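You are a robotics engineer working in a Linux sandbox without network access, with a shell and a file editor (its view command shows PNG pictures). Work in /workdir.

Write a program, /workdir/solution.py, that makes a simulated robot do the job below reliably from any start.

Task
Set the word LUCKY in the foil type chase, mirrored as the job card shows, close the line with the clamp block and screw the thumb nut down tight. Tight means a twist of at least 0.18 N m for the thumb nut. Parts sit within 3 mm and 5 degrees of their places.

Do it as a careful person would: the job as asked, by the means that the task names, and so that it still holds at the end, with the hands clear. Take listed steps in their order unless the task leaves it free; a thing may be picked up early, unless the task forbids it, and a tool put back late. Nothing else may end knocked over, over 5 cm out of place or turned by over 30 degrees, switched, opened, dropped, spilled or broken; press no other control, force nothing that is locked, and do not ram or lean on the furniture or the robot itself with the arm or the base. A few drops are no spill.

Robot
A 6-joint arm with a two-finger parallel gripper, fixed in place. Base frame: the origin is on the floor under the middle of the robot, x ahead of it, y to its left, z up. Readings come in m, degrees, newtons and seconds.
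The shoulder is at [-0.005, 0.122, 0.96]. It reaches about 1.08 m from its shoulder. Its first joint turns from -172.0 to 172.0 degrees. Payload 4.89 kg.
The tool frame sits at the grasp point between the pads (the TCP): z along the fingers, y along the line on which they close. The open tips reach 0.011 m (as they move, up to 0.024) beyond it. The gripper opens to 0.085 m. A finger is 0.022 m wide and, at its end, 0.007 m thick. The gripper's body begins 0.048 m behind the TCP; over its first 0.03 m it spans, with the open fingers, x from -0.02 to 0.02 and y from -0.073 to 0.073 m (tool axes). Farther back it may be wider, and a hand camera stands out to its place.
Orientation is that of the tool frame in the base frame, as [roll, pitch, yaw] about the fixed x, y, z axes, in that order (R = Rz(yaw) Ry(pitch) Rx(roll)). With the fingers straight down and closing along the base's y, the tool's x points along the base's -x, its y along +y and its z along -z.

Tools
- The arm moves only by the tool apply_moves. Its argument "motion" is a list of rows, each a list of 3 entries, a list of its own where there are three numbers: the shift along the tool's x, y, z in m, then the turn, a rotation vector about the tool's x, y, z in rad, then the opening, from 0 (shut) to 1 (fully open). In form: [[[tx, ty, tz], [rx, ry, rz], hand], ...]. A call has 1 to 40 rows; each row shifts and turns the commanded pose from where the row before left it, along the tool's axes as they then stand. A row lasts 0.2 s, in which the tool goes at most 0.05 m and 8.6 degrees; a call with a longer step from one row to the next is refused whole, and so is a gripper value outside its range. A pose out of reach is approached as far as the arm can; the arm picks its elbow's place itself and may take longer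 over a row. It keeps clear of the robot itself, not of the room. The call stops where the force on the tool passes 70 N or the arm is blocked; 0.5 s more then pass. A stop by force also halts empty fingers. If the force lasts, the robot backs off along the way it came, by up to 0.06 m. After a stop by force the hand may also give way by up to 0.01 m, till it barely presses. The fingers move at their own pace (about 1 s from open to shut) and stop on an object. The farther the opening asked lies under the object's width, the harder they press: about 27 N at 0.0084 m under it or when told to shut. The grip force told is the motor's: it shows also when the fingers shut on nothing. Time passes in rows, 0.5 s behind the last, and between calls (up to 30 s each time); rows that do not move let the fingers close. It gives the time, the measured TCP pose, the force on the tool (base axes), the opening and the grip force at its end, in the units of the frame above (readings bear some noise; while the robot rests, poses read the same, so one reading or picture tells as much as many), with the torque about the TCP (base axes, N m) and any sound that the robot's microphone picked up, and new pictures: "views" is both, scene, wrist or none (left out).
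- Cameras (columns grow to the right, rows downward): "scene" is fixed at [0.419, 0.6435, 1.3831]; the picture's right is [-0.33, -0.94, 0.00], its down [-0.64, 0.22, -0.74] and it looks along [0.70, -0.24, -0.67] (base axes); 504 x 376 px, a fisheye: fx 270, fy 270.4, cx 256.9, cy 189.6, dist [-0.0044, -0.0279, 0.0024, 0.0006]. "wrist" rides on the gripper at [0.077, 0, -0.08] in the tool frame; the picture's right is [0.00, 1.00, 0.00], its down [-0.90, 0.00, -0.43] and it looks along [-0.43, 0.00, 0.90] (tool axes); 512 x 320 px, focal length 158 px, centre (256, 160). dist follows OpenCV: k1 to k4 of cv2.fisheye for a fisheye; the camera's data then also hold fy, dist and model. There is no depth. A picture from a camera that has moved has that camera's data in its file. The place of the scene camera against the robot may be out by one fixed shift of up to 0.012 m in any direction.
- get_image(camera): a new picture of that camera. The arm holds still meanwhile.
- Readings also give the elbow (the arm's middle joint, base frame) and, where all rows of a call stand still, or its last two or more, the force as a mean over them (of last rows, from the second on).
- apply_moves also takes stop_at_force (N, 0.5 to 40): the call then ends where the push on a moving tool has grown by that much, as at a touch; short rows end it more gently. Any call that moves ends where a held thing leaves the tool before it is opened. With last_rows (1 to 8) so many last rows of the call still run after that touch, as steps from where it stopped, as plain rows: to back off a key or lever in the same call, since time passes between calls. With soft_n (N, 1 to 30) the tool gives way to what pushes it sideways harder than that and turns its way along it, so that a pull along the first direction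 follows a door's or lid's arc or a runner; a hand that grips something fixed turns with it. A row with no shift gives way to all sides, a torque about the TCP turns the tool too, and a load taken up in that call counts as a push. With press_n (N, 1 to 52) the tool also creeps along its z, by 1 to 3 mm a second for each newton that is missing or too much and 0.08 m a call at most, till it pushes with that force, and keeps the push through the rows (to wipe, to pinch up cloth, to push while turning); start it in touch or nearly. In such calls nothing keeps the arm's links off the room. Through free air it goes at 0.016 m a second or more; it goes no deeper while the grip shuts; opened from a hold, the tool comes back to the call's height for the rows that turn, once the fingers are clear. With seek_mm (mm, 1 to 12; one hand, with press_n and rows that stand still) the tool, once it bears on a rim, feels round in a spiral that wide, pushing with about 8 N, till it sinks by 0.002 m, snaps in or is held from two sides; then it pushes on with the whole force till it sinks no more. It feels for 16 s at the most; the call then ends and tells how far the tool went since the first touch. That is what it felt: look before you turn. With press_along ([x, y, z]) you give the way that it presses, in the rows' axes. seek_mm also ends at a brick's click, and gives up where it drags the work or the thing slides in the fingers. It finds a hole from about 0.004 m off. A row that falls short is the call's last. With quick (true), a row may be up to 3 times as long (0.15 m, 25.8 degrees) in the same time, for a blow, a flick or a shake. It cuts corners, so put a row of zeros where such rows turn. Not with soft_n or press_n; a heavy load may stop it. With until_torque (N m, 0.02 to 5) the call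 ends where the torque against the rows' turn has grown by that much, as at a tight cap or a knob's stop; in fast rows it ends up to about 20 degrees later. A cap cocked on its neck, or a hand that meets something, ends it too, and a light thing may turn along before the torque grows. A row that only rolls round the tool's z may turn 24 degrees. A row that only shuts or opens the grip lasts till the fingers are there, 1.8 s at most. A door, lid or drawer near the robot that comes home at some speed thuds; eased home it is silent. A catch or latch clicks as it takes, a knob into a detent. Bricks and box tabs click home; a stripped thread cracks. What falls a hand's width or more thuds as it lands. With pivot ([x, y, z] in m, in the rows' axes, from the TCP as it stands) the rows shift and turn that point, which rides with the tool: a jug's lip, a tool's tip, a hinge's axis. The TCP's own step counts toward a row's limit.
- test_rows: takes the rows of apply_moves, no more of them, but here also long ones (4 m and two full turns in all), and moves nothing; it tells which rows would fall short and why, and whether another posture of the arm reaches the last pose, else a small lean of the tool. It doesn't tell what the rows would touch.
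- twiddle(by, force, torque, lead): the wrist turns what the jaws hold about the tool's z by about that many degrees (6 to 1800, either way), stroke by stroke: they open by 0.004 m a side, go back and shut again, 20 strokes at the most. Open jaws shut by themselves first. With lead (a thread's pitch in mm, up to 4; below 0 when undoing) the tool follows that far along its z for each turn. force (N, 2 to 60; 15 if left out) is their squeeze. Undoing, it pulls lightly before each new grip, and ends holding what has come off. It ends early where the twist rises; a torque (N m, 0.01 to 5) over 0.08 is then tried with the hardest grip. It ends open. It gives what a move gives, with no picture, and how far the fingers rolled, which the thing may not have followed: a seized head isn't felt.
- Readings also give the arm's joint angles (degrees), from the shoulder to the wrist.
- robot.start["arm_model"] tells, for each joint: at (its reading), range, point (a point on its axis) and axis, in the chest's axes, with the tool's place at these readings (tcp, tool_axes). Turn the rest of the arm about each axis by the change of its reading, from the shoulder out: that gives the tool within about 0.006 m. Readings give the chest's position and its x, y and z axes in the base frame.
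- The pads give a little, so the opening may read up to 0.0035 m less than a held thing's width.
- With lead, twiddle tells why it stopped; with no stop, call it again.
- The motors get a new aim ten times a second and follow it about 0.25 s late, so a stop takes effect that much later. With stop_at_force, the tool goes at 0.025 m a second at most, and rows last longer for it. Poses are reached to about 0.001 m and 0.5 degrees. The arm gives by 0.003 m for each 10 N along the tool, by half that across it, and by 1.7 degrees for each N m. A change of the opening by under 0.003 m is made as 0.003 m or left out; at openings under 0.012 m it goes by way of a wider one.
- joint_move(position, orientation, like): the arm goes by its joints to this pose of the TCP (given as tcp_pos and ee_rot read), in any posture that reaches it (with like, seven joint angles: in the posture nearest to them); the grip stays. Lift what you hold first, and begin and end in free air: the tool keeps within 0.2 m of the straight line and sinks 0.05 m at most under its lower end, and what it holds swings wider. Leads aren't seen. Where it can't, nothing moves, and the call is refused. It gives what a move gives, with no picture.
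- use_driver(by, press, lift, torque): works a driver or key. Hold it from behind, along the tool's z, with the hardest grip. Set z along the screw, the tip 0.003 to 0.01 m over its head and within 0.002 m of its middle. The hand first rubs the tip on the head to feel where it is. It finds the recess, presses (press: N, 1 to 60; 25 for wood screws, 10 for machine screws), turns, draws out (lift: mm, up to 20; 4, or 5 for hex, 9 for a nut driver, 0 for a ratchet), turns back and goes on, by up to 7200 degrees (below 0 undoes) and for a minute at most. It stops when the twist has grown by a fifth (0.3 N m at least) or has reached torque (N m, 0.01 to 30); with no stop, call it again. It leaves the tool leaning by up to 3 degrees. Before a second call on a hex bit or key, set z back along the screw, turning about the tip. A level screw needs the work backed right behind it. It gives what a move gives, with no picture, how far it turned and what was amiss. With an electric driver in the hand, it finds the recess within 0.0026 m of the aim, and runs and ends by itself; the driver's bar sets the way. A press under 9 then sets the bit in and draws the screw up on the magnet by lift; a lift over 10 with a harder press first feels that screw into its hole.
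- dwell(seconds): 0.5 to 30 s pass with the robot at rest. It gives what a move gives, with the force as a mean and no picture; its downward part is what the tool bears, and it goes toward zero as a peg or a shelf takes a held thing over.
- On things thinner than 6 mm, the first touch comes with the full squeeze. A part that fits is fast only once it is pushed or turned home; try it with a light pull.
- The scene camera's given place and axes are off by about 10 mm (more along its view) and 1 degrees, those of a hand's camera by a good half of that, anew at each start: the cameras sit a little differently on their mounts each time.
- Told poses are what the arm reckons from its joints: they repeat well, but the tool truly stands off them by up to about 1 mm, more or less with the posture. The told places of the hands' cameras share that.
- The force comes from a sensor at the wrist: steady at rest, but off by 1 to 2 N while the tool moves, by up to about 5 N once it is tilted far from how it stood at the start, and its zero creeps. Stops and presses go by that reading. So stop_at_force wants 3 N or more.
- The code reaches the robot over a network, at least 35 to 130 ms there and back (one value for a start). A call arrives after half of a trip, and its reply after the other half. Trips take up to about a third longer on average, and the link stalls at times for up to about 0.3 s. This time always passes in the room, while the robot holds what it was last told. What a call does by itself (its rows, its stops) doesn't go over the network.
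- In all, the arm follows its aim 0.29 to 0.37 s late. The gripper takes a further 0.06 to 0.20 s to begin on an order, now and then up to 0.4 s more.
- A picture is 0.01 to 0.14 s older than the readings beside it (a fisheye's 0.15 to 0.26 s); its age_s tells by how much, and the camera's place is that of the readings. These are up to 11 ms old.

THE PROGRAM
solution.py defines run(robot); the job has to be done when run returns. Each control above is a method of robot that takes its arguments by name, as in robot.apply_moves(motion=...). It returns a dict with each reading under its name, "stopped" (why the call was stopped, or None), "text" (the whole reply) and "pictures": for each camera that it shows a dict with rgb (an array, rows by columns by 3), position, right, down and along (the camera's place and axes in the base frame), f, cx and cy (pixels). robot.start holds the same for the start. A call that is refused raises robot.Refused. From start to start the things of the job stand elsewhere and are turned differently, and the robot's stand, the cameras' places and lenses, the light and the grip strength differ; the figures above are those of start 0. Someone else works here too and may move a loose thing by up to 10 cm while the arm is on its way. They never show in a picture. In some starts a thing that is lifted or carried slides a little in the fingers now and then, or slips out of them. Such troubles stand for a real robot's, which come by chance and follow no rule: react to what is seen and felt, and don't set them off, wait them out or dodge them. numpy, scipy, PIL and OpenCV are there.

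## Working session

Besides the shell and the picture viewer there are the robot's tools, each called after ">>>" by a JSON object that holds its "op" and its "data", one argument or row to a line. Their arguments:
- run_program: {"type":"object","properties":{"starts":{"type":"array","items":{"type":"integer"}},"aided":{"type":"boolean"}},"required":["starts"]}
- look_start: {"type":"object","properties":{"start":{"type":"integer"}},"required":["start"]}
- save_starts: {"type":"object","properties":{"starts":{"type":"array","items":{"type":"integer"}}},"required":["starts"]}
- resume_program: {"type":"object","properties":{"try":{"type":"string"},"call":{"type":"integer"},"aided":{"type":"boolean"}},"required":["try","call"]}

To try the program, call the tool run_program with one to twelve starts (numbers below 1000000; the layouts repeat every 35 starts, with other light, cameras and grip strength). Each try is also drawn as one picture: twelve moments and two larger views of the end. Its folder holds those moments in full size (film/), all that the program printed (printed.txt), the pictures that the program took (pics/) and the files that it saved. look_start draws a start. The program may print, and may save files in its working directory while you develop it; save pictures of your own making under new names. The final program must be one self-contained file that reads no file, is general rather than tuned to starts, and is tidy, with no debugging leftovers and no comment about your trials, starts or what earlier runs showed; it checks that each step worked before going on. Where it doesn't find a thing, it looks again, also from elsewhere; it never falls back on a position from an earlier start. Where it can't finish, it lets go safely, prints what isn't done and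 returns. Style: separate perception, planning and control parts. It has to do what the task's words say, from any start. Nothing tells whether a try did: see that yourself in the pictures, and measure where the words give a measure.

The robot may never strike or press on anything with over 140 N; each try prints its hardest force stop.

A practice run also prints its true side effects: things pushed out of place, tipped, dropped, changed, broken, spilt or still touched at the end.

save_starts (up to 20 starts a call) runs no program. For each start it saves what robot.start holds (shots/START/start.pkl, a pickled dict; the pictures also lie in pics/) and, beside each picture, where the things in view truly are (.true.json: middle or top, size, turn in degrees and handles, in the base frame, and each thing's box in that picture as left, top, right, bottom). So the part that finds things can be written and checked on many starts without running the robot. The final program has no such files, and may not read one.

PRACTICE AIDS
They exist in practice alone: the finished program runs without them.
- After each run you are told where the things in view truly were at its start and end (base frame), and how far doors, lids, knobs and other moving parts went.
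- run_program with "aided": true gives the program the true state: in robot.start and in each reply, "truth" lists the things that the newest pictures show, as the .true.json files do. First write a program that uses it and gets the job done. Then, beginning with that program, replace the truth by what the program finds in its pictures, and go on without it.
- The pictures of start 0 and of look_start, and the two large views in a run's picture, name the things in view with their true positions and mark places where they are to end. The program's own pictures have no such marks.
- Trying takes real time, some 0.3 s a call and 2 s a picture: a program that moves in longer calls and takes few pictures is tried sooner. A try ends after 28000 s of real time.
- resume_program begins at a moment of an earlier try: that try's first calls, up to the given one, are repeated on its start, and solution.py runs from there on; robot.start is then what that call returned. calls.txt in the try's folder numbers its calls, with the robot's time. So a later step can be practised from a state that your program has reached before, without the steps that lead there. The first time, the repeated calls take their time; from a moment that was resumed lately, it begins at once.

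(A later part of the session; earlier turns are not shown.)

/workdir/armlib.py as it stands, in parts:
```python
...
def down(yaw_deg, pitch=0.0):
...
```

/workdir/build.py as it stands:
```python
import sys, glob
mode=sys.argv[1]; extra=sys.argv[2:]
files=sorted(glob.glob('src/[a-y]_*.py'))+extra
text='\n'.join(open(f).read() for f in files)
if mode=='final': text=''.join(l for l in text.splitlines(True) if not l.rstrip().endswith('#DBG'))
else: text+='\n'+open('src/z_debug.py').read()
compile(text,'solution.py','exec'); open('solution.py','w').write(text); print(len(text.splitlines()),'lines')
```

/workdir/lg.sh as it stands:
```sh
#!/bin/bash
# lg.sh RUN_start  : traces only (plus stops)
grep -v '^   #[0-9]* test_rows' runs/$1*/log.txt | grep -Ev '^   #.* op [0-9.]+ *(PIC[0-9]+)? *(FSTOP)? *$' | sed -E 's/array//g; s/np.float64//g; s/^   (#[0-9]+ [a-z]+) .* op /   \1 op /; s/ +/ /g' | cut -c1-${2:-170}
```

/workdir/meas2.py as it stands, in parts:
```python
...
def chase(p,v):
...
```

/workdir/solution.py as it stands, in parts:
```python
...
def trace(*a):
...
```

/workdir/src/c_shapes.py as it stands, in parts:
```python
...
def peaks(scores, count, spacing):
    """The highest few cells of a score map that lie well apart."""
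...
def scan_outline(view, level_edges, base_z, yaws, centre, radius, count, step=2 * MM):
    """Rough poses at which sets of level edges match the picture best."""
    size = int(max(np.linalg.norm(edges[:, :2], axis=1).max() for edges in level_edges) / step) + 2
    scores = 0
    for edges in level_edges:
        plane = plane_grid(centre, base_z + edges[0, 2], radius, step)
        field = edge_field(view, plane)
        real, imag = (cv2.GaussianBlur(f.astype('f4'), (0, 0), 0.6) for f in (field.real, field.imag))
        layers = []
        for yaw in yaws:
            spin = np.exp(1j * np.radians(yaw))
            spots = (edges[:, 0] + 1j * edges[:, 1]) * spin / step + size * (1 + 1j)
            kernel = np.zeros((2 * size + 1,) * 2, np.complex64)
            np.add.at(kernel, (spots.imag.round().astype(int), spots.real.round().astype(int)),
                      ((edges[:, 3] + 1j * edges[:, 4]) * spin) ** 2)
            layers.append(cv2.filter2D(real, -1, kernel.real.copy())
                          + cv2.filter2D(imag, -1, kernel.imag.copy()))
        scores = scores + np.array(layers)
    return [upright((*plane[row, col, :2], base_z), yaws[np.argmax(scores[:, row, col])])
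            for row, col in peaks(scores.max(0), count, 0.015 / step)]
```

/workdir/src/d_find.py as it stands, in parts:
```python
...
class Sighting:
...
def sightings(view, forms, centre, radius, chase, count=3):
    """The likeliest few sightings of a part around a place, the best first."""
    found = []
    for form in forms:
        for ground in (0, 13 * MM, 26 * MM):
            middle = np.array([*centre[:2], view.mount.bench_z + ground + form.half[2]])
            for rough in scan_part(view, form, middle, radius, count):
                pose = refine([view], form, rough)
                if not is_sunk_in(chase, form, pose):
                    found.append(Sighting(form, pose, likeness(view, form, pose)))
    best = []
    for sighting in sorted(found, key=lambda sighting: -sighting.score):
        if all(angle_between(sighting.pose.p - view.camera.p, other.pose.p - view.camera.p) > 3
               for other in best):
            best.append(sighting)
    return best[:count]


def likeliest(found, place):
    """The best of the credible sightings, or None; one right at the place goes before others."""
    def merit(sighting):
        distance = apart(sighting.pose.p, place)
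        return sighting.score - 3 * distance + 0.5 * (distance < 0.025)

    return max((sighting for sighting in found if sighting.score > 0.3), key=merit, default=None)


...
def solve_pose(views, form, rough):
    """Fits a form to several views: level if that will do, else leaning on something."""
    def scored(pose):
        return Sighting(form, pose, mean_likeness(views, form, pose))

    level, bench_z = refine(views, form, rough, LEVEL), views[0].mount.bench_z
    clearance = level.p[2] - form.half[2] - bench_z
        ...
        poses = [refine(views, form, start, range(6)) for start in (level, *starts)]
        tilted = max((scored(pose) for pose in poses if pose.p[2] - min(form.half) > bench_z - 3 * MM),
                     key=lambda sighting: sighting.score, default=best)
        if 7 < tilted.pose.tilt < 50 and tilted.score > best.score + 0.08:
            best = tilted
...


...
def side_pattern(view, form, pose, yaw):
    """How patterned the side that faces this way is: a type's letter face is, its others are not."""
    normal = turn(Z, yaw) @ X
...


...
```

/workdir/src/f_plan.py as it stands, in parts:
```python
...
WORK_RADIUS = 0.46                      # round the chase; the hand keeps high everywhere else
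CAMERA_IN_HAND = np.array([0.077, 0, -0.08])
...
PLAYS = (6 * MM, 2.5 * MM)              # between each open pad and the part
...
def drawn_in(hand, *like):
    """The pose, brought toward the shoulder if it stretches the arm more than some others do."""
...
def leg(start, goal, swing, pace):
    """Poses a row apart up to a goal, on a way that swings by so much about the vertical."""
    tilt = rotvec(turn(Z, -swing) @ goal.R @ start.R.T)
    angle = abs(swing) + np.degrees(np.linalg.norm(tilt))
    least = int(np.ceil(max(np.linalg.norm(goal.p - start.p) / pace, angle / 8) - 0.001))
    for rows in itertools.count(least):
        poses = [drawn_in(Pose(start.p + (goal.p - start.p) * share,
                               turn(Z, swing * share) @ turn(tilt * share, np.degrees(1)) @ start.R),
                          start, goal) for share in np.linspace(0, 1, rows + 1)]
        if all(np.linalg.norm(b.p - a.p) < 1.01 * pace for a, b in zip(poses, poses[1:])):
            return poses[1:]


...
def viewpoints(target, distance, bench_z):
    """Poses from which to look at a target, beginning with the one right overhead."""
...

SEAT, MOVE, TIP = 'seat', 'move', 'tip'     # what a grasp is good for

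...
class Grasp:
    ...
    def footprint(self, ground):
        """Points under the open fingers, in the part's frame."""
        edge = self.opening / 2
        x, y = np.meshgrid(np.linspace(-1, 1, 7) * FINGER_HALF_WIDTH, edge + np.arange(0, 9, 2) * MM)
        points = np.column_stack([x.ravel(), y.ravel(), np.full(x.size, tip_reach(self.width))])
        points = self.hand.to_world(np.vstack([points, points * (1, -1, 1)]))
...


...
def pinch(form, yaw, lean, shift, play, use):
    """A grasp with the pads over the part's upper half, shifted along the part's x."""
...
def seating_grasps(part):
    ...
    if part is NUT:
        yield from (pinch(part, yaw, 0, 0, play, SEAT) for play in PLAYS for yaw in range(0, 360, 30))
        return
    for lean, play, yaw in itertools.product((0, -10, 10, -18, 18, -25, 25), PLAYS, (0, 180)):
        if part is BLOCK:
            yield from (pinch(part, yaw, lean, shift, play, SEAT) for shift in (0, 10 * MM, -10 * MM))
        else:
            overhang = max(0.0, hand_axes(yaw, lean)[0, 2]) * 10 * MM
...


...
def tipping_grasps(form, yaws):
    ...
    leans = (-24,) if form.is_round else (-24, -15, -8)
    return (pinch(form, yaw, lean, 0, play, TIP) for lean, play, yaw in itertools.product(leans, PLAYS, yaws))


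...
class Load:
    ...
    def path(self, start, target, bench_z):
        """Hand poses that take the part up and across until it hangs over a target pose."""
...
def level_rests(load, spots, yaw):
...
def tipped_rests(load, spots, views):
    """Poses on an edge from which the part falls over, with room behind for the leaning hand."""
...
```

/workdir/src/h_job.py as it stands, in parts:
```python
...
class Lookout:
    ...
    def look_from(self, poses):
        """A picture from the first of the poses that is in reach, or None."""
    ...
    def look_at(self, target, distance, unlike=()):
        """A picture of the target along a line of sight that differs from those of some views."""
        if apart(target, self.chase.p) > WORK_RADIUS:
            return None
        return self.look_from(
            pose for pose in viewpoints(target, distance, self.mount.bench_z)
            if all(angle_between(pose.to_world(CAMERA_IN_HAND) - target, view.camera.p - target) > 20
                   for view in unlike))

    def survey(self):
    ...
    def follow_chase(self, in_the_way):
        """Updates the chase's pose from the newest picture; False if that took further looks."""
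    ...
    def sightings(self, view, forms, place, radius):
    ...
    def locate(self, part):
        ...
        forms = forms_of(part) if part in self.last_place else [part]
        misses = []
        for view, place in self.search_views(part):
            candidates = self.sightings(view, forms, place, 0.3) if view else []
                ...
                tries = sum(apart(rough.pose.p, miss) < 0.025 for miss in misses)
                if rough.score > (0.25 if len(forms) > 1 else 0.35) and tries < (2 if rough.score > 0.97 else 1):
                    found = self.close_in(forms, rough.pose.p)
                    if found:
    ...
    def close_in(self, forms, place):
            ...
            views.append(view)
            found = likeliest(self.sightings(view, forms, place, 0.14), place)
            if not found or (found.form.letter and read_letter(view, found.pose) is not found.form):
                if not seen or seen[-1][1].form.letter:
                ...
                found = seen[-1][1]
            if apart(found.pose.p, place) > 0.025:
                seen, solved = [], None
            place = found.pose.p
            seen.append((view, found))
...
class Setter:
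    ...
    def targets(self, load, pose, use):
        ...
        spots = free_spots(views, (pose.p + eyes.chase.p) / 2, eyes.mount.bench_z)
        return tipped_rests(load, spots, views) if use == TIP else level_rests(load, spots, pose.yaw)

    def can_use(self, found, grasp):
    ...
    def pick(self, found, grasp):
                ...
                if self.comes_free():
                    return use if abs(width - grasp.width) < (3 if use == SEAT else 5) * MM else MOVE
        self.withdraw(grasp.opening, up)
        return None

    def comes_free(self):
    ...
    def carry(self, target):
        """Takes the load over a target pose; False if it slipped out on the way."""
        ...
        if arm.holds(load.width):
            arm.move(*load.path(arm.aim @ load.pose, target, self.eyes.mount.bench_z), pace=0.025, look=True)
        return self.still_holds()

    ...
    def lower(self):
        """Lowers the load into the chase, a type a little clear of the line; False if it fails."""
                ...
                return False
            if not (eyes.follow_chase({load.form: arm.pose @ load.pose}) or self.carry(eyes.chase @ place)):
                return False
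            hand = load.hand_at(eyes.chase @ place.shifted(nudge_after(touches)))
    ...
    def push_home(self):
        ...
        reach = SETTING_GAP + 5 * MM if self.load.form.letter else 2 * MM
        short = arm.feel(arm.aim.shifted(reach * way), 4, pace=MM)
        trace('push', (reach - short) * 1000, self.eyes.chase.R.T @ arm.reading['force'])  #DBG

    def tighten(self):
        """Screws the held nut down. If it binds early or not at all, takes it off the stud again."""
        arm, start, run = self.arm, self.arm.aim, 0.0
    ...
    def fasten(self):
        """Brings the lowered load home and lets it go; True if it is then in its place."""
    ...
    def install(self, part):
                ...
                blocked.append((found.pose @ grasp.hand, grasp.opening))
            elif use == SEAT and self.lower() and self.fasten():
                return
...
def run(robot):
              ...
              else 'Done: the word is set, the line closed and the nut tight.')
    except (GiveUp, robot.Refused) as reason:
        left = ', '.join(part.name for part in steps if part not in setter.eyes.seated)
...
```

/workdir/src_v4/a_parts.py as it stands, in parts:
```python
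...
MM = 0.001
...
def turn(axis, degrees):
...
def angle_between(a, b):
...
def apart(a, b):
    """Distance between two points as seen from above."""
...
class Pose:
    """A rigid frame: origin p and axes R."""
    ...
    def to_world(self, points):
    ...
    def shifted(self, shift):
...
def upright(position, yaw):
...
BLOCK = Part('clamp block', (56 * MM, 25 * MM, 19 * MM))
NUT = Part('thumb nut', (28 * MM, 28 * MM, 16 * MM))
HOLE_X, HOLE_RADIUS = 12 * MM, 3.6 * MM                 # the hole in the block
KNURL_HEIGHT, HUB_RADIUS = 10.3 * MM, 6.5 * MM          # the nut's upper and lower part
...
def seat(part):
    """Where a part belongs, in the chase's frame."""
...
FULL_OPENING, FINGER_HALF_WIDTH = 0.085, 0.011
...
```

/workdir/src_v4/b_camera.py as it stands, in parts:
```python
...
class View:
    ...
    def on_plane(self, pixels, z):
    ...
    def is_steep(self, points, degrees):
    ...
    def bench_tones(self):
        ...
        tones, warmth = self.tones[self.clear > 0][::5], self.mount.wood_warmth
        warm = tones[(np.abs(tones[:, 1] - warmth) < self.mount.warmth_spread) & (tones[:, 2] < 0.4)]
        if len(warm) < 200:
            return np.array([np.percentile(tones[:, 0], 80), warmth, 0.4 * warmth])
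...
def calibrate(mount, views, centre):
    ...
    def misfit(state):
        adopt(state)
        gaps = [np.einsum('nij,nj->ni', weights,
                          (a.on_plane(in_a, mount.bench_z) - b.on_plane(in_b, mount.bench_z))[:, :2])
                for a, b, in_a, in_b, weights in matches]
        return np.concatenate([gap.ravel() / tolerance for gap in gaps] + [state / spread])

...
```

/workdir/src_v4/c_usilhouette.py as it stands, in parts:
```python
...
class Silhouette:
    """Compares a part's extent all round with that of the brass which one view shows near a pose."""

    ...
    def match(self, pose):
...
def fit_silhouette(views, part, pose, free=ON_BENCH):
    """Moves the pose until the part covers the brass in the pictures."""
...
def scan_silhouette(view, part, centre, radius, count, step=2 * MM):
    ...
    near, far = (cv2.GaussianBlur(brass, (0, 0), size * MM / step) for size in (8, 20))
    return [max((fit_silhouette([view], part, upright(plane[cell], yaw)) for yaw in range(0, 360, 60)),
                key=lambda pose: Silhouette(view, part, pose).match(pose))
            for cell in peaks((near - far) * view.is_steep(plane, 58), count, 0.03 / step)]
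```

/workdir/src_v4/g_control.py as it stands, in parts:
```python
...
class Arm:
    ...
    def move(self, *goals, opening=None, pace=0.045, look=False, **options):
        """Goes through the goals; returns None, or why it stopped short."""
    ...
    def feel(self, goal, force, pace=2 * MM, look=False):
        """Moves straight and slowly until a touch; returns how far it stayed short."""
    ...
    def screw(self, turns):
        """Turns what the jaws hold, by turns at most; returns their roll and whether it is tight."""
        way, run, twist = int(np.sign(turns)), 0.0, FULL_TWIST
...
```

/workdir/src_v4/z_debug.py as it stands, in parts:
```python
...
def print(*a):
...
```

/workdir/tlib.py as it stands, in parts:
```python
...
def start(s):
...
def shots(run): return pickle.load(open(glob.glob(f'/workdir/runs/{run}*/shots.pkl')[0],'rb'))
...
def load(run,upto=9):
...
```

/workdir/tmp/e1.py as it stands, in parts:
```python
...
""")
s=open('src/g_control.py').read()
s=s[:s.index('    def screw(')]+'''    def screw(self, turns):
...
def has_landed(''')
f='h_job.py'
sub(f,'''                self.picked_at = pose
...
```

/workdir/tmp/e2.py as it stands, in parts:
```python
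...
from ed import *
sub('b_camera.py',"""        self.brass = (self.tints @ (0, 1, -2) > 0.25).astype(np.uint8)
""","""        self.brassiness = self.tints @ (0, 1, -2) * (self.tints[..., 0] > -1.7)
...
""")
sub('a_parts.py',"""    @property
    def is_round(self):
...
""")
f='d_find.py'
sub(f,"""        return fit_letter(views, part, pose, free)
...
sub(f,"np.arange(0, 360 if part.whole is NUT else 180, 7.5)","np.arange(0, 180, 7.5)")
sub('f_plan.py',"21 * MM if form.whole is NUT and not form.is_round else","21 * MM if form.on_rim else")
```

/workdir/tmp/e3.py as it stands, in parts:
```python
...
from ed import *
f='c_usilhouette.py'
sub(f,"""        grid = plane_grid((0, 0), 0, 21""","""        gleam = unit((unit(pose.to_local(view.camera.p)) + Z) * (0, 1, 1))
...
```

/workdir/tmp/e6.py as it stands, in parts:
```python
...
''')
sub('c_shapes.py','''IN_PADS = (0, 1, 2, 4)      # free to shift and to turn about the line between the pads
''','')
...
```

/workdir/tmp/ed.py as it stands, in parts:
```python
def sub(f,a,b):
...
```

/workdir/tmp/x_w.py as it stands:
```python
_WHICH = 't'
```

```bash
cd /workdir && sed -i 's#runs/$1\*/log.txt#runs/$1/log.txt#' lg.sh; g(){ sed -E 's/thumb nut //; s/\(\(\[ ?/[/g; s/\]\), /] /g; s/\.,/,/g' | cut -c1-130; }; ./lg.sh 033_start2 160 | sed -n '/^plan thumb/,$p' | g | grep -v "^sightings" | grep -v " solve .* \(0\.[0-2]\|-0\)[0-9.]*$" | head -90
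```

```text
plan 0 [561.79 143.4 857.81] 0 seat [ 0. 0. 20.8] 0.0 0.0 0.04
track [-0.21 -0.42 0. ] 0.0 1.001
pick 0.092
lift -0.134 [-0.3, -0.8, -1.1]
SLIPPED [580.1 50. 940.6]
DROPPED d 0 [[58.21, -0.42, 48.19] 139, 0)]
 solve [28. 28. 16.] 0 [580.76 48.67 898.4 ] -3.6 ground 40.589 tilt 0.0 0.959
 solve [16. 28. 28.] 90 [576. 50.08 900.36] -11.3 ground 36.55 tilt 0.0 0.561
 solve [28. 28. 16.] 180 [580.67 48.67 903.82] 4.4 ground 46.006 tilt 0.0 0.435
plan 0 [580.76 48.67 898.4 ] 0 seat [ 0. 0. 20.8] 0.0 0.0 0.04
track [0.68 0.47 0. ] 0.0 0.853
pick -0.3
lift 19.868 [-0.2, 1.5, 1.1]
 solve [28. 28. 16.] 0 [580.96 48.78 897.78] 15.2 ground 39.968 tilt 0.0 0.974
 solve [16. 28. 28.] 90 [576.46 50.68 902.37] -3.1 ground 36.453 tilt 47.109 0.741
 solve [28. 28. 16.] 180 [580.89 48.8 903.14] 7.1 ground 45.332 tilt 0.0 0.59
plan 0 [580.96 48.78 897.78] 0 seat [ 0. 0. 20.8] 0.0 0.0 0.04
track [-0.11 0.32 0. ] 0.0 1.011
pick 0.22
lift 19.755 [-2.1, 1.9, 0.7]
 solve [28. 28. 16.] 0 [580.96 48.75 897.66] 23.5 ground 39.847 tilt 0.0 0.902
 solve [16. 28. 28.] 90 [576.18 49.94 899.39] -8.5 ground 35.578 tilt 0.0 0.563
 solve [28. 28. 16.] 180 [580.82 48.71 903.15] -9.5 ground 45.336 tilt 0.0 0.407
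plan 0 [580.96 48.75 897.66] 0 seat [ 0. 0. 20.8] 30.0 0.0 0.04
track [0.03 0.22 0. ] 0.0 1.025
pick -0.057
lift 19.769 [-3.4, -1.5, 0.4]
 solve [28. 28. 16.] 0 [581.16 48.4 897.97] 0.7 ground 40.161 tilt 0.0 0.877
 solve [16. 28. 28.] 90 [576.23 48.89 901.82] 1.6 ground 38.007 tilt 0.0 0.577
 solve [28. 28. 16.] 180 [580.88 48.34 903.63] -4.0 ground 45.816 tilt 0.0 0.488
plan 0 [581.16 48.4 897.97] 0 seat [ 0. 0. 20.8] 90.0 0.0 0.04
track [-0.34 0.37 0. ] 0.0 1.083
pick -0.076
lift 19.926 [-0.6, -0.7, 0.3]
 solve [28. 28. 16.] 0 [580.69 48.55 898.47] 18.9 ground 40.655 tilt 0.0 0.897
 solve [16. 28. 28.] 90 [576.13 50.04 900.2 ] -10.8 ground 36.394 tilt 0.0 0.531
 solve [28. 28. 16.] 180 [580.42 48.48 904.05] -6.3 ground 46.236 tilt 0.0 0.497
plan 0 [580.69 48.55 898.47] 0 seat [ 0. 0. 20.8] 90.0 0.0 0.04
track [0.4 0.24 0. ] 0.0 0.979
pick -0.566
lift 19.996 [-1.7, 0.1, 0.7]
 solve [28. 28. 16.] 0 [580.87 48.59 898.07] 26.4 ground 40.258 tilt 0.0 0.912
 solve [16. 28. 28.] 90 [576.13 49.48 900.04] -4.9 ground 36.228 tilt 0.0 0.462
 solve [28. 28. 16.] 180 [580.8 48.52 903.3 ] 3.8 ground 45.493 tilt 0.0 0.564
plan 0 [580.87 48.59 898.07] 0 seat [ 0. 0. 20.8] 120.0 0.0 0.04
track [-0.09 -0.09 0. ] 0.0 0.934
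pick 0.129
lift 19.908 [-0.6, 1.4, 0.5]
 solve [28. 28. 16.] 0 [580.14 48.86 898.6 ] 17.9 ground 40.79 tilt 0.0 0.911
 solve [16. 28. 28.] 90 [575.67 50.27 900.57] -12.9 ground 36.759 tilt 0.0 0.524
 solve [28. 28. 16.] 180 [580.21 48.88 903.76] 6.0 ground 45.948 tilt 0.0 0.46
plan 0 [580.14 48.86 898.6 ] 0 seat [ 0. 0. 20.8] 0.0 0.0 0.033
track [ 0.72 -0.2 0. ] 0.0 1.05
pick 0.001
lift 19.892 [-2.4, 1.2, 0.7]
 solve [28. 28. 16.] 0 [580.82 48.26 897.73] 14.6 ground 39.923 tilt 0.0 1.024
 solve [16. 28. 28.] 90 [575.85 49.12 901.58] -2.3 ground 37.77 tilt 0.0 0.602
 solve [28. 28. 16.] 180 [580.81 48.24 903.08] 1.5 ground 45.267 tilt 0.0 0.601
plan 0 [580.82 48.26 897.73] 0 seat [ 0. 0. 20.8] 30.0 0.0 0.033
track [0.09 0.43 0. ] 0.0 0.986
pick 0.467
lift 19.832 [-2.2, -0.2, 0.5]
 solve [28. 28. 16.] 0 [580.69 48.19 898.26] 19.2 ground 40.452 tilt 0.0 0.858
 solve [16. 28. 28.] 90 [575.78 49.22 900.37] -6.7 ground 36.562 tilt 0.0 0.562
 solve [28. 28. 16.] 180 [580.76 48.24 903.6 ] -13.2 ground 45.789 tilt 0.0 0.407
plan 0 [580.69 48.19 898.26] 0 seat [ 0. 0. 20.8] 60.0 0.0 0.033
track [0.28 0.37 0. ] 0.0 1.067
pick 0.335
lift 19.917 [-0.7, -0.8, 0.4]
 solve [28. 28. 16.] 0 [580.91 48.06 898.17] 18.3 ground 40.356 tilt 0.0 0.888
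 solve [16. 28. 28.] 90 [576.17 49.56 899.92] -13.0 ground 36.107 tilt 0.0 0.587
 solve [28. 28. 16.] 180 [580.91 48.07 903.41] -9.8 ground 45.598 tilt 0.0 0.4
plan 0 [580.91 48.06 898.17] 0 seat [ 0. 0. 20.8] 90.0 0.0 0.033
track [0.14 0.17 0. ] 0.0 0.985
pick 0.531
lift 19.914 [-3.5, 0.0, 0.4]
 solve [28. 28. 16.] 0 [580.86 47.92 898.55] 31.7 ground 40.743 tilt 0.0 0.985
 solve [16. 28. 28.] 90 [576.24 49.47 900.4 ] -11.9 ground 36.591 tilt 0.0 0.577
 solve [28. 28. 16.] 180 [580.78 47.92 903.8 ] 0.9 ground 45.99 tilt 0.0 0.468
plan 0 [580.86 47.92 898.55] 0 seat [ 0. 0. 20.8] 120.0 0.0 0.033
track [0.07 0.09 0. ] 0.0 0.998
pick 0.247
lift 19.9 [-0.1, 0.8, 0.8]
 solve [28. 28. 16.] 0 [580.1 47.28 909.62] 10.4 ground 51.81 tilt 0.0 0.333
 solve [16. 28. 28.] 90 [576.46 49.44 900.04] -12.9 ground 36.225 tilt 0.0 0.545
 solve [28. 28. 16.] 180 [580.89 47.84 903.61] 11.2 ground 45.803 tilt 0.0 0.474
 solve [28. 28. 16.] 0 [581.06 47.86 898.34] -2.9 ground 40.532 tilt 0.0 0.918
 solve [16. 28. 28.] 90 [576.7 49.53 900.24] -9.3 ground 36.428 tilt 0.0 0.532
 solve [28. 28. 16.] 180 [580.97 47.82 903.53] 0.0 ground 45.718 tilt 0.0 0.481
plan 0 [581.06 47.86 898.34] 0 seat [ 0. 0. 20.8] 0.0 0.0 0.033
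```

```bash
cd /workdir && python - <<'E'
import sys; sys.path.insert(0,'tmp')
from ed import *
sub('f_plan.py',"SEAT, MOVE, TIP = 'seat', 'move', 'tip'     # what a grasp is good for","SEAT, MOVE, TIP, SCREW = 'seat', 'move', 'tip', 'screw'     # what a grasp is good for")
sub('h_job.py','''                    return use if abs(width - grasp.width) < (3 if use == SEAT else 5) * MM else MOVE
''','''                    return use if abs(width - grasp.width) < (3 if use == SEAT else 5) * MM else MOVE
                if found.form is NUT and apart(pose.p, (self.eyes.chase @ seat(NUT)).p) < 4 * MM:
                    return SCREW        # it has already caught on the stud
''')
sub('h_job.py','''            elif use == SEAT and self.lower() and self.fasten():''','''            elif (use == SCREW or (use == SEAT and self.lower())) and self.fasten():''')
sub('h_job.py','''            found = likeliest(self.sightings(view, forms, place, 0.14), place)
''','''            reach = 0.03 if seen else 0.14 if len(forms) == 1 else 0.06
            found = likeliest(self.sightings(view, forms, place, max(reach, 0.07)), place, reach)
''')
sub('h_job.py','''            if apart(found.pose.p, place) > 0.025:
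                seen, solved = [], None
''','')
sub('d_find.py','''def likeliest(found, place):
    """The best of the credible sightings, or None; one right at the place goes before others."""
''','''def likeliest(found, place, reach):
    """The best credible sighting within reach of a place, or None; one right there goes first."""
''')
sub('d_find.py','''    return max((sighting for sighting in found if sighting.score > 0.3), key=merit, default=None)
''','''    return max((one for one in found if one.score > 0.3 and apart(one.pose.p, place) < reach),
               key=merit, default=None)
''')
E
sed -n '/def close_in/,/def orient/p' src/h_job.py
```

```text
    def close_in(self, forms, place):
        """Looks from one side after another until the pictures agree on the part."""
        views, seen, solved = [], [], None
        while len(views) - len(seen) < 2 and len(seen) < 4:
            view = self.look_at(place, 0.16, views[-3:])
            if view is None:
                break
            views.append(view)
            reach = 0.03 if seen else 0.14 if len(forms) == 1 else 0.06
            found = likeliest(self.sightings(view, forms, place, max(reach, 0.07)), place, reach)
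            if not found or (found.form.letter and read_letter(view, found.pose) is not found.form):
                if not seen or seen[-1][1].form.letter:
                    continue
                found = seen[-1][1]
            place = found.pose.p
            seen.append((view, found))
            if len(seen) > 1:
                solved = triangulate(forms, seen)
                if solved.score < 0.3 or is_sunk_in(self.chase, solved.form, solved.pose):
                    return None
                self.close_views = [view for view, _ in seen]
                if solved.score > CONVINCING[len(seen)] and self.orient(solved):
                    return solved
        return solved if solved and solved.score > 0.55 and self.orient(solved) else None

    def orient(self, found):
```

```bash
cd /workdir && python build.py dev tmp/x_w.py tmp/x_drop3.py
```

```text
1861 lines
```

>>> {"op": "run_program", "data": {
  "starts": [144,2,29,133],
  "aided": true
}}

```text
start 144: the program ran to its end; ended at 637 s after 284 calls; force stops 0; side effects: none; picture: runs/034_start144/film.png
truly, at the start (base frame, m): letter y type middle [0.793, 0.116, 0.872], turned -124.0 degrees; letter k type middle [0.909, 0.173, 0.872], turned -124.0 degrees; letter c type middle [0.856, 0.209, 0.872], turned -124.0 degrees; letter u type middle [0.74, 0.151, 0.872], turned -124.0 degrees; letter l type middle [0.846, 0.08, 0.872], turned -124.0 degrees; clamp block middle [0.491, -0.116, 0.859], turned 24.0 degrees; thumb nut middle [0.451, -0.205, 0.858], turned 34.0 degrees; type chase middle [0.622, 0.021, 0.87], turned -135.0 degrees; job card middle [0.697, -0.093, 0.875], turned -133.0 degrees; letter v type middle [0.802, 0.244, 0.872], turned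 -124.0 degrees
truly, at the end (base frame, m): letter y type middle [0.673, 0.071, 0.878], turned -135.0 degrees; letter k type middle [0.658, 0.056, 0.878], turned -135.0 degrees; letter c type middle [0.643, 0.042, 0.878], turned -135.0 degrees; letter u type middle [0.63, 0.028, 0.878], turned -135.0 degrees; letter l type middle [0.616, 0.015, 0.878], turned -135.0 degrees; clamp block middle [0.59, -0.011, 0.875], turned -135.0 degrees; star bow middle [0.841, -0.092, 0.862], turned 45.0 degrees; star bow middle [0.905, -0.156, 0.862], turned 45.0 degrees; jewel case lid middle [0.99, -0.028, 0.889], turned to -0.0 degrees (shut 0.0, open 98.0); job card middle [0.697, -0.093, 0.875], turned -133.0 degrees; jewel case middle [0.99, -0.028, 0.864], turned -135.0 degrees; letter t type middle [0.878, 0.126, 0.872], turned -124.0 degrees; type board middle [0.824, 0.162, 0.855], turned -124.0 degrees; type chase middle [0.622, 0.021, 0.87], turned -135.0 degrees; foam pad middle [0.99, -0.255, 0.858]; watch cushion middle [1.054, -0.191, 0.863]
truly, parts that move: jewel case lid turns from 0 (shut) to 98 (open) degrees: -0 at the start, -0 to -0 on the way, -0 at the end; ring case lid turns from 0 (shut) to 98 (open) degrees: -0 at the start, -0 to -0 on the way, -0 at the end; ribbon winder reel table turns from 0 (shut) to 360 (open) degrees: 0 at the start, 0 to 0 on the way, 0 at the end
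Not done: thumb nut (the thumb nut was not found).

start 2: the program ran to its end; ended at 503 s after 189 calls; force stops 0; side effects: none; picture: runs/034_start2/film.png
truly, at the start (base frame, m): letter y type middle [0.738, 0.215, 0.872], turned -136.0 degrees; letter k type middle [0.863, 0.246, 0.872], turned -136.0 degrees; letter c type middle [0.819, 0.292, 0.872], turned -136.0 degrees; letter u type middle [0.694, 0.261, 0.872], turned -136.0 degrees; letter l type middle [0.782, 0.168, 0.872], turned -136.0 degrees; clamp block middle [0.414, -0.15, 0.859], turned -88.0 degrees; thumb nut middle [0.562, 0.144, 0.858], turned 173.0 degrees
truly, at the end (base frame, m): letter y type middle [0.673, 0.142, 0.878], turned -135.0 degrees; letter k type middle [0.658, 0.126, 0.878], turned -135.0 degrees; letter c type middle [0.643, 0.112, 0.878], turned -135.0 degrees; letter u type middle [0.629, 0.099, 0.878], turned -135.0 degrees; letter l type middle [0.616, 0.086, 0.878], turned -135.0 degrees; clamp block middle [0.59, 0.059, 0.875], turned -135.0 degrees; thumb nut middle [0.581, 0.05, 0.893], turned -38.0 degrees; letter t type middle [0.823, 0.207, 0.872], turned -136.0 degrees; type board middle [0.778, 0.253, 0.855], turned -136.0 degrees; type chase middle [0.622, 0.092, 0.87], turned -135.0 degrees; job card middle [0.704, -0.019, 0.875], turned -135.0 degrees; letter v type middle [0.775, 0.338, 0.872], turned -136.0 degrees; star bow middle [0.841, -0.021, 0.862], turned 45.0 degrees; jewel case lid middle [0.99, 0.042, 0.889], turned to -0.0 degrees (shut 0.0, open 98.0); jewel case middle [0.99, 0.042, 0.864], turned -135.0 degrees; star bow middle [0.905, -0.085, 0.862], turned 45.0 degrees
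truly, parts that move: jewel case lid turns from 0 (shut) to 98 (open) degrees: -0 at the start, -0 to -0 on the way, -0 at the end; ribbon winder reel table turns from 0 (shut) to 360 (open) degrees: 0 at the start, 0 to 0 on the way, 0 at the end
Done: the word is set, the line closed and the nut tight.

start 29: the program ran to its end; ended at 781 s after 281 calls; force stops 0; side effects: none; picture: runs/034_start29/film.png
truly, at the start (base frame, m): letter y type middle [0.808, 0.114, 0.872], turned -133.0 degrees; letter k type middle [0.932, 0.152, 0.872], turned -133.0 degrees; letter c type middle [0.885, 0.196, 0.872], turned -133.0 degrees; letter u type middle [0.762, 0.158, 0.872], turned -133.0 degrees; letter l type middle [0.855, 0.07, 0.872], turned -133.0 degrees; clamp block middle [0.43, -0.203, 0.859], turned 133.0 degrees; thumb nut middle [0.538, -0.193, 0.858], turned -62.0 degrees; type chase middle [0.658, -0.014, 0.87], turned -135.0 degrees; job card middle [0.736, -0.107, 0.875], turned -132.0 degrees; type board middle [0.847, 0.155, 0.855], turned -133.0 degrees; letter v type middle [0.839, 0.24, 0.872], turned -133.0 degrees; letter t type middle [0.893, 0.111, 0.872], turned -133.0 degrees
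truly, at the end (base frame, m): letter y type middle [0.708, 0.035, 0.878], turned -135.0 degrees; letter k type middle [0.693, 0.02, 0.878], turned -135.0 degrees; letter c type middle [0.678, 0.006, 0.878], turned -135.0 degrees; letter u type middle [0.664, -0.008, 0.878], turned -135.0 degrees; letter l type middle [0.651, -0.021, 0.878], turned -135.0 degrees; clamp block middle [0.625, -0.047, 0.875], turned -135.0 degrees; thumb nut middle [0.616, -0.056, 0.893], turned -96.0 degrees; type chase middle [0.658, -0.015, 0.87], turned -135.0 degrees; letter t type middle [0.893, 0.111, 0.872], turned -133.0 degrees; type board middle [0.847, 0.155, 0.855], turned -133.0 degrees; job card middle [0.736, -0.107, 0.875], turned -132.0 degrees; star bow middle [0.877, -0.127, 0.862], turned 45.0 degrees; letter v type middle [0.839, 0.24, 0.872], turned -133.0 degrees; jewel case lid middle [1.025, -0.064, 0.889], turned to -0.0 degrees (shut 0.0, open 98.0); jewel case middle [1.025, -0.064, 0.864], turned -135.0 degrees; star bow middle [0.94, -0.191, 0.862], turned 45.0 degrees
truly, parts that move: jewel case lid turns from 0 (shut) to 98 (open) degrees: -0 at the start, -0 to -0 on the way, -0 at the end; ring case lid turns from 0 (shut) to 98 (open) degrees: -0 at the start, -0 to -0 on the way, -0 at the end; ribbon winder reel table turns from 0 (shut) to 360 (open) degrees: 0 at the start, 0 to 0 on the way, 0 at the end
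Done: the word is set, the line closed and the nut tight.

start 133: the program ran to its end; ended at 928 s after 336 calls; force stops 0; side effects: none; picture: runs/034_start133/film.png
truly, at the start (base frame, m): letter y type middle [0.848, 0.197, 0.872], turned -120.0 degrees; letter k type middle [0.96, 0.262, 0.872], turned -120.0 degrees; letter c type middle [0.905, 0.294, 0.872], turned -120.0 degrees; letter u type middle [0.793, 0.229, 0.872], turned -120.0 degrees; letter l type middle [0.904, 0.165, 0.872], turned -120.0 degrees; clamp block middle [0.542, -0.125, 0.859], turned 161.0 degrees; thumb nut middle [0.649, -0.127, 0.858], turned -94.0 degrees; type chase middle [0.693, 0.092, 0.87], turned -135.0 degrees; job card middle [0.767, -0.011, 0.875], turned -135.0 degrees; type board middle [0.876, 0.245, 0.855], turned -120.0 degrees; letter v type middle [0.849, 0.326, 0.872], turned -120.0 degrees
truly, at the end (base frame, m): letter y type middle [0.743, 0.142, 0.878], turned -135.0 degrees; letter k type middle [0.727, 0.127, 0.878], turned -135.0 degrees; letter c type middle [0.713, 0.113, 0.878], turned -135.0 degrees; letter u type middle [0.699, 0.099, 0.878], turned -135.0 degrees; letter l type middle [0.686, 0.086, 0.878], turned -136.0 degrees; clamp block middle [0.66, 0.059, 0.875], turned -135.0 degrees; thumb nut middle [0.651, 0.051, 0.893], turned -127.0 degrees; type chase middle [0.693, 0.092, 0.87], turned -135.0 degrees; type board middle [0.876, 0.245, 0.855], turned -120.0 degrees; letter t type middle [0.932, 0.213, 0.872], turned -120.0 degrees; letter v type middle [0.849, 0.326, 0.872], turned -120.0 degrees; job card middle [0.767, -0.011, 0.875], turned -135.0 degrees; star bow middle [0.912,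 -0.021, 0.862], turned 45.0 degrees; jewel case lid middle [1.061, 0.042, 0.889], turned to -0.0 degrees (shut 0.0, open 98.0); jewel case middle [1.061, 0.042, 0.864], turned -135.0 degrees; star bow middle [0.976, -0.085, 0.862], turned 45.0 degrees
truly, parts that move: ribbon winder reel table turns from 0 (shut) to 360 (open) degrees: 0 at the start, 0 to 0 on the way, 0 at the end; jewel case lid turns from 0 (shut) to 98 (open) degrees: -0 at the start, -0 to -0 on the way, -0 at the end; ring case lid turns from 0 (shut) to 98 (open) degrees: -0 at the start, -0 to -0 on the way, -0 at the end
Done: the word is set, the line closed and the nut tight.
```

```bash
cd /workdir && python sm.py 034 | cut -c1-330; g(){ sed -E 's/thumb nut //; s/\(\(\[ ?/[/g; s/\]\), /] /g; s/\.,/,/g' | cut -c1-130; }; ./lg.sh 034_start144 160 | sed -n '/^plan thumb/,$p' | g | head -44; python - <<'E'
from tlib import *
a=shots('034_start144')
print([(i,t['centre'],t['tilt']) for i,x in enumerate(a) for t in x.get('truth',[]) if t['name']=='thumb nut'][-14:], len(a))
E
```

```text
034_start2 plans 9 lowers 11 pics 59 run ['1876.0', 'True'] cpu 57. SLIP:nut lost:L seen:Y-1.38 | Done: the word is set, the line cl
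034_start29 plans 12 lowers 9 pics 94 run ['1885.0', 'True'] cpu 172 SLIP:nut move:nut move:nut tip:nut tip:nut short9 lost:nut hand:K0.48 hand:block0.23 hand:block0.20 hand:block0.23 hand:nut0.48 follow0.48 follow0.49 follow0.50 follow0.47 seen:Y-1.38 | Done: the word is set, the line cl
034_start133 plans 12 lowers 7 pics 125 run ['1878.0', 'True'] cpu 279 SLIP:nut tip:nut move:nut tip:nut tip:nut short2 lost:nut lost:nut hand:K0.41 seen:Y-1.38 | Done: the word is set, the line cl
034_start144 plans 8 lowers 6 pics 107 run None cpu 234 SLIP:U SLIP:nut hand:block0.61 | Not done: thumb nut (the thumb nut
plan 0 [ 451.46 -203.32 857.86] 0 seat [ 0. 0. 20.8] 0.0 0.0 0.04
track [-0.43 -0.19 0. ] 0.0 0.863
pick 0.239
lift 0.651 [-0.3, 0.0, -1.4]
 #157 apply op 0.0 heard: thud
SLIPPED [571.3 -33.2 941.9]
DROPPED d 16.675 [[366.72, -220.54, -789.86] -39, 90)]
sightings [[679, -41, 871.] 0, 0.41), [635, 33, 871.] 0, 0.3), [644, -138, 884.] 0, 0.25)]
sightings [[730, -66, 858.] 0, 0.18), [696, -103, 871.] 0, 0.16), [744, -44, 858.] 0, 0.16)]
sightings [[735, -65, 858.] 0, 0.19), [746, -35, 871.] 0, 0.18), [708, -86, 871.] 180, 0.14)]
sightings [[647, 47, 871.] 0, 0.17), [617, 16, 871.] 0, 0.15), [628, 26, 871.] 0, 0.13)]
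sightings [[646, 47, 884.] 0, 0.19), [622, 23, 884.] 0, 0.15), [664, 66, 884.] 0, 0.14)]
sightings [[666, 68, 871.] 0, 0.33), [638, 35, 871.] 0, 0.31), [607, 8, 871.] 0, 0.01)]
sightings [[645, 45, 871.] 0, 0.1), [658, 60, 871.] 0, 0.09), [616, 14, 871.] 0, 0.08)]
sightings [[623, 25, 884.] 0, 0.13), [647, 48, 884.] 0, 0.11), [666, 66, 884.] 0, 0.09)]
sightings [[652, -145, 884.] 0, 0.72), [882, 134, 858.] 0, 0.72), [725, -69, 884.] 0, 0.25)]
sightings [[651, -146, 884.] 0, 0.41), [700, -100, 858.] 0, 0.26), [645, -154, 890.] 90, 0.23)]
sightings [[710, -102, 858.] 0, 0.32), [637, -152, 890.] 90, 0.29), [643, -144, 884.] 0, 0.21)]
 solve [28. 28. 16.] 0 [ 645.51 -151.85 884.37] 6.0 ground 23.695 tilt 8.705 0.255
 solve [16. 28. 28.] 90 [ 645.4 -152.39 877.39] -128.9 ground 13.533 tilt 0.0 -0.017
 solve [28. 28. 16.] 180 [ 650.82 -145.81 887.02] 18.1 ground 29.16 tilt 0.0 0.035
sightings [[878, 130, 864.] 90, 0.7), [903, 143, 858.] 0, 0.19), [923, 128, 858.] 0, 0.08)]
sightings [[803, 237, 877.] 90, 0.73), [879, 125, 864.] 90, 0.25), [865, 115, 877.] 90, 0.24)]
 solve [28. 28. 16.] 0 [869.22 128.43 873.27] 30.6 ground 15.414 tilt 0.0 0.212
 solve [16. 28. 28.] 90 [877.91 130.39 863.86] -132.7 ground -3.534 tilt 0.0 0.355
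 solve [28. 28. 16.] 180 [877.67 128.89 865.95] 18.2 ground 8.091 tilt 0.0 0.034
sightings [[872, 130, 877.] 90, 0.3), [863, 141, 864.] 90, 0.25), [902, 138, 858.] 0, 0.14)]
 solve [28. 28. 16.] 0 [876.6 129.64 857.86] 82.9 ground 2.572 tilt 0.0 0.14
 solve [16. 28. 28.] 90 [877.93 130.13 863.86] -129.7 ground 0.498 tilt 0.0 0.229
 solve [28. 28. 16.] 180 [877.89 128.89 866.17] 71.9 ground 8.307 tilt 0.0 0.02
sightings [[650, -147, 877.] 90, 1.03), [731, -73, 858.] 0, 0.22), [689, -41, 858.] 0, 0.2)]
sightings [[651, -146, 884.] 0, 0.36), [700, -100, 858.] 0, 0.28), [643, -151, 890.] 90, 0.26)]
sightings [[687, -102, 884.] 0, 0.34), [638, -153, 890.] 90, 0.29), [723, -76, 858.] 0, 0.19)]
 solve [28. 28. 16.] 0 [ 645.39 -152.13 884.26] 36.1 ground 23.638 tilt 11.189 0.32
 solve [16. 28. 28.] 90 [ 649.46 -146.7 878.35] 31.5 ground 14.49 tilt 0.0 0.062
 solve [28. 28. 16.] 180 [ 650.71 -145.94 887.49] 31.6 ground 29.624 tilt 0.0 0.032
sightings [[640, -154, 884.] 0, 0.51), [647, -152, 890.] 90, 0.34), [706, -95, 858.] 0, 0.34)]
 solve [28. 28. 16.] 0 [ 648.23 -144.97 871.11] 15.6 ground 13.246 tilt 0.0 0.142
 solve [16. 28. 28.] 90 [ 641.49 -154.13 881.68] 38.3 ground 17.823 tilt 0.0 0.152
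 solve [28. 28. 16.] 180 [ 651.25 -145.76 877.37] 26.1 ground 19.51 tilt 0.0 -0.02
sightings [[631, -130, 884.] 0, 0.42), [664, 69, 884.] 0, 0.29), [514, 237, 858.] 0, 0.0)]
sightings [[649, -144, 884.] 0, 0.4), [669, -69, 884.] 0, 0.24), [660, -71, 858.] 0, 0.24)]
sightings [[687, -102, 884.] 0, 0.35), [637, -152, 890.] 90, 0.31), [701, -87, 884.] 0, 0.2)]
 solve [28. 28. 16.] 0 [ 645.31 -152.16 883.04] 3.7 ground 22.193 tilt 20.329 0.259
[(94, [0.207, -0.082, 0.06], 90), (95, [0.207, -0.082, 0.06], 90), (96, [0.207, -0.082, 0.06], 90), (97, [0.207, -0.082, 0.06], 90), (98, [0.207, -0.082, 0.06], 90), (99, [0.207, -0.082, 0.06], 90), (100, [0.207, -0.082, 0.06], 90), (101, [0.207, -0.082, 0.06], 90), (102, [0.207, -0.082, 0.06], 90), (103, [0.207, -0.082, 0.06], 90), (104, [0.207, -0.082, 0.06], 90), (105, [0.207, -0.082, 0.06], 90), (106, [0.207, -0.082, 0.06], 90), (107, [0.207, -0.082, 0.06], 90)] 108
```

```bash
cd /workdir && python build.py final && (python -m pyflakes solution.py 2>&1 | head); python - <<'E'
import ast,re,collections
s=open('solution.py').read(); t=ast.parse(s)
for i,l in enumerate(s.split('\n'),1):
    if len(l)>100: print(i,len(l),l.strip()[:70])
words=collections.Counter(re.findall(r'[A-Za-z_]\w*',s))
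for n in ast.walk(t):
    if isinstance(n,(ast.FunctionDef,ast.ClassDef)) and words[n.name]<2: print('unused def',n.name)
    if isinstance(n,ast.Name) and isinstance(n.ctx,ast.Store) and words[n.id]<2: print('unused name',n.id)
    if isinstance(n,ast.Attribute) and isinstance(n.ctx,ast.Store) and words[n.attr]<2: print('unused attr',n.attr)
for f in ast.walk(t):
    if isinstance(f,ast.FunctionDef):
        st={n.id for n in ast.walk(f) if isinstance(n,ast.Name) and isinstance(n.ctx,ast.Store)}|{a.arg for a in f.args.args}
        ld={n.id for n in ast.walk(f) if isinstance(n,ast.Name) and isinstance(n.ctx,ast.Load)}
        if st-ld-{'_','self'}: print(f.name,st-ld-{'_'})
E
grep -n "trace\b\|truth\|DBG" solution.py
```

```text
1780 lines
python3.13: No module named pyflakes
303 101 warm = tones[(np.abs(tones[:, 1] - warmth) < self.mount.warmth_spread)
371 101 (a.on_plane(in_a, mount.bench_z) - b.on_plane(in_b, mount.bench_z))[:,
569 102 real, imag = (cv2.GaussianBlur(f.astype('f4'), (0, 0), 0.6) for f in (
680 101 """Compares a part's extent all round with that of the brass which one
726 103 return [max((fit_silhouette([view], part, upright(plane[cell], yaw)) f
899 103 tilted = max((scored(pose) for pose in poses if pose.p[2] - min(form.h
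939 101 """How patterned the side that faces this way is: a type's letter face
1023 101 turn(Z, swing * share) @ turn(tilt * share, np.degrees(1)) @ start.R),
1082 101 x, y = np.meshgrid(np.linspace(-1, 1, 7) * FINGER_HALF_WIDTH, edge + n
1111 102 yield from (pinch(part, yaw, 0, 0, play, SEAT) for play in PLAYS for y
1115 102 yield from (pinch(part, yaw, lean, shift, play, SEAT) for shift in (0,
1132 110 return (pinch(form, yaw, lean, 0, play, TIP) for lean, play, yaw in it
1330 101 """Turns what the jaws hold, by turns at most; returns their roll and 
1387 101 if all(angle_between(pose.to_world(CAMERA_IN_HAND) - target, view.came
1463 113 if rough.score > (0.25 if len(forms) > 1 else 0.35) and tries < (2 if 
1572 101 return tipped_rests(load, spots, views) if use == TIP else level_rests
1626 101 return use if abs(width - grasp.width) < (3 if use == SEAT else 5) * M
1649 109 arm.move(*load.path(arm.aim @ load.pose, target, self.eyes.mount.bench
1685 108 if not (eyes.follow_chase({load.form: arm.pose @ load.pose}) or self.c
1712 101 """Screws the held nut down. If it binds early or not at all, takes it
unused def __matmul__
unused name HOLE_RADIUS
push_home {'short'}
```

```bash
cd /workdir && python - <<'E'
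import sys; sys.path.insert(0,'tmp')
from ed import *
sub('a_parts.py',"HOLE_X, HOLE_RADIUS = 12 * MM, 3.6 * MM                 # the hole in the block","HOLE_X = 12 * MM                                        # of the hole in the block")
sub('b_camera.py','''        warm = tones[(np.abs(tones[:, 1] - warmth) < self.mount.warmth_spread) & (tones[:, 2] < 0.4)]
''','''        warm = tones[np.abs(tones[:, 1] - warmth) < self.mount.warmth_spread]
        warm = warm[warm[:, 2] < 0.4]
''')
sub('b_camera.py','''        gaps = [np.einsum('nij,nj->ni', weights,
                          (a.on_plane(in_a, mount.bench_z) - b.on_plane(in_b, mount.bench_z))[:, :2])
                for a, b, in_a, in_b, weights in matches]
''','''        z = mount.bench_z
        gaps = [np.einsum('nij,nj->ni', weights, (a.on_plane(in_a, z) - b.on_plane(in_b, z))[:, :2])
                for a, b, in_a, in_b, weights in matches]
''')
sub('c_shapes.py','''        real, imag = (cv2.GaussianBlur(f.astype('f4'), (0, 0), 0.6) for f in (field.real, field.imag))
''','''        real, imag = (cv2.GaussianBlur(component.astype('f4'), (0, 0), 0.6)
                      for component in (field.real, field.imag))
''')
sub('c_usilhouette.py',"Compares a part's extent all round with that of the brass which one view shows near a pose.","Compares a part's extent all round with that of the brass in one view near a pose.")
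sub('c_usilhouette.py','''    return [max((fit_silhouette([view], part, upright(plane[cell], yaw)) for yaw in range(0, 360, 60)),
                key=lambda pose: Silhouette(view, part, pose).match(pose))
            for cell in peaks((near - far) * view.is_steep(plane, 58), count, 0.03 / step)]
''','''    found = []
    for cell in peaks((near - far) * view.is_steep(plane, 58), count, 0.03 / step):
        poses = [fit_silhouette([view], part, upright(plane[cell], yaw))
                 for yaw in range(0, 360, 60)]
        found.append(max(poses, key=lambda pose: Silhouette(view, part, pose).match(pose)))
    return found
''')
sub('d_find.py','''        tilted = max((scored(pose) for pose in poses if pose.p[2] - min(form.half) > bench_z - 3 * MM),
                     key=lambda sighting: sighting.score, default=best)
''','''        poses = [pose for pose in poses if pose.p[2] - min(form.half) > bench_z - 3 * MM]
        tilted = max(map(scored, poses), key=lambda sighting: sighting.score, default=best)
''')
sub('d_find.py',"How patterned the side that faces this way is: a type's letter face is, its others are not.","How patterned the side that faces this way is; a type's only pattern is its letter.")
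sub('f_plan.py','''    for rows in itertools.count(least):
        poses = [drawn_in(Pose(start.p + (goal.p - start.p) * share,
                               turn(Z, swing * share) @ turn(tilt * share, np.degrees(1)) @ start.R),
                          start, goal) for share in np.linspace(0, 1, rows + 1)]
''','''    for rows in itertools.count(least):
        poses = [between(share) for share in np.linspace(0, 1, rows + 1)]
''')
sub('f_plan.py','''swings by so much about the vertical."""
''','''swings by so much about the vertical."""
    def between(share):
        axes = turn(Z, swing * share) @ Rotation.from_rotvec(tilt * share).as_matrix() @ start.R
        return drawn_in(Pose(start.p + (goal.p - start.p) * share, axes), start, goal)

''')
sub('f_plan.py','''        edge = self.opening / 2
        x, y = np.meshgrid(np.linspace(-1, 1, 7) * FINGER_HALF_WIDTH, edge + np.arange(0, 9, 2) * MM)
''','''        x, y = np.meshgrid(np.linspace(-1, 1, 7) * FINGER_HALF_WIDTH,
                           self.opening / 2 + np.arange(0, 9, 2) * MM)
''')
sub('f_plan.py','''        yield from (pinch(part, yaw, 0, 0, play, SEAT) for play in PLAYS for yaw in range(0, 360, 30))
''','''        for play, yaw in itertools.product(PLAYS, range(0, 360, 30)):
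            yield pinch(part, yaw, 0, 0, play, SEAT)
''')
sub('f_plan.py','''            yield from (pinch(part, yaw, lean, shift, play, SEAT) for shift in (0, 10 * MM, -10 * MM))
''','''            yield from (pinch(part, yaw, lean, shift * MM, play, SEAT) for shift in (0, 10, -10))
''')
sub('f_plan.py','''    return (pinch(form, yaw, lean, 0, play, TIP) for lean, play, yaw in itertools.product(leans, PLAYS, yaws))
''','''    for lean, play, yaw in itertools.product(leans, PLAYS, yaws):
        yield pinch(form, yaw, lean, 0, play, TIP)
''')
sub('g_control.py',"Turns what the jaws hold, by turns at most; returns their roll and whether it is tight.","Screws by so many turns at most; returns the fingers' roll and whether it is tight.")
sub('h_job.py','''        if apart(target, self.chase.p) > WORK_RADIUS:
            return None
        return self.look_from(
            pose for pose in viewpoints(target, distance, self.mount.bench_z)
            if all(angle_between(pose.to_world(CAMERA_IN_HAND) - target, view.camera.p - target) > 20
                   for view in unlike))
''','''        def is_new(pose):
            sight = pose.to_world(CAMERA_IN_HAND) - target
            return all(angle_between(sight, view.camera.p - target) > 20 for view in unlike)

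        if apart(target, self.chase.p) > WORK_RADIUS:
            return None
        return self.look_from(filter(is_new, viewpoints(target, distance, self.mount.bench_z)))
''')
sub('h_job.py','''        misses = []
''','''        least, misses = 0.25 if len(forms) > 1 else 0.35, []
''')
sub('h_job.py','''                if rough.score > (0.25 if len(forms) > 1 else 0.35) and tries < (2 if rough.score > 0.97 else 1):
''','''                if rough.score > least and tries < (2 if rough.score > 0.97 else 1):
''')
sub('h_job.py','''        return tipped_rests(load, spots, views) if use == TIP else level_rests(load, spots, pose.yaw)
''','''        if use == TIP:
            return tipped_rests(load, spots, views)
        return level_rests(load, spots, pose.yaw)
''')
sub('h_job.py','''                    return use if abs(width - grasp.width) < (3 if use == SEAT else 5) * MM else MOVE
''','''                    is_square = abs(width - grasp.width) < (3 if use == SEAT else 5) * MM
                    return use if is_square else MOVE
''')
sub('h_job.py','''            arm.move(*load.path(arm.aim @ load.pose, target, self.eyes.mount.bench_z), pace=0.025, look=True)
''','''            path = load.path(arm.aim @ load.pose, target, self.eyes.mount.bench_z)
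            arm.move(*path, pace=0.025, look=True)
''')
sub('h_job.py','''            if not (eyes.follow_chase({load.form: arm.pose @ load.pose}) or self.carry(eyes.chase @ place)):
''','''            stayed_over = eyes.follow_chase({load.form: arm.pose @ load.pose})
            if not (stayed_over or self.carry(eyes.chase @ place)):
''')
sub('h_job.py',"Screws the held nut down. If it binds early or not at all, takes it off the stud again.","Screws the held nut down. If it binds early or never, takes it off the stud again.")
sub('h_job.py','''        short = arm.feel(arm.aim.shifted(reach * way), 4, pace=MM)
        trace('push', (reach - short) * 1000, self.eyes.chase.R.T @ arm.reading['force'])  #DBG
''','''        before = arm.aim.p  #DBG
        arm.feel(arm.aim.shifted(reach * way), 4, pace=MM)
        trace('push', (arm.pose.p - before) @ way * 1000, self.eyes.chase.R.T @ arm.reading['force'])  #DBG
''')
sub('h_job.py','except (GiveUp, robot.Refused) as reason:','except (GiveUp, robot.Refused, ValueError) as reason:')
E
python build.py final; awk 'length>100{print FILENAME": "FNR}' solution.py; python build.py dev; rm -rf src_v5; cp -r src src_v5
```

```text
1795 lines
1855 lines
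```

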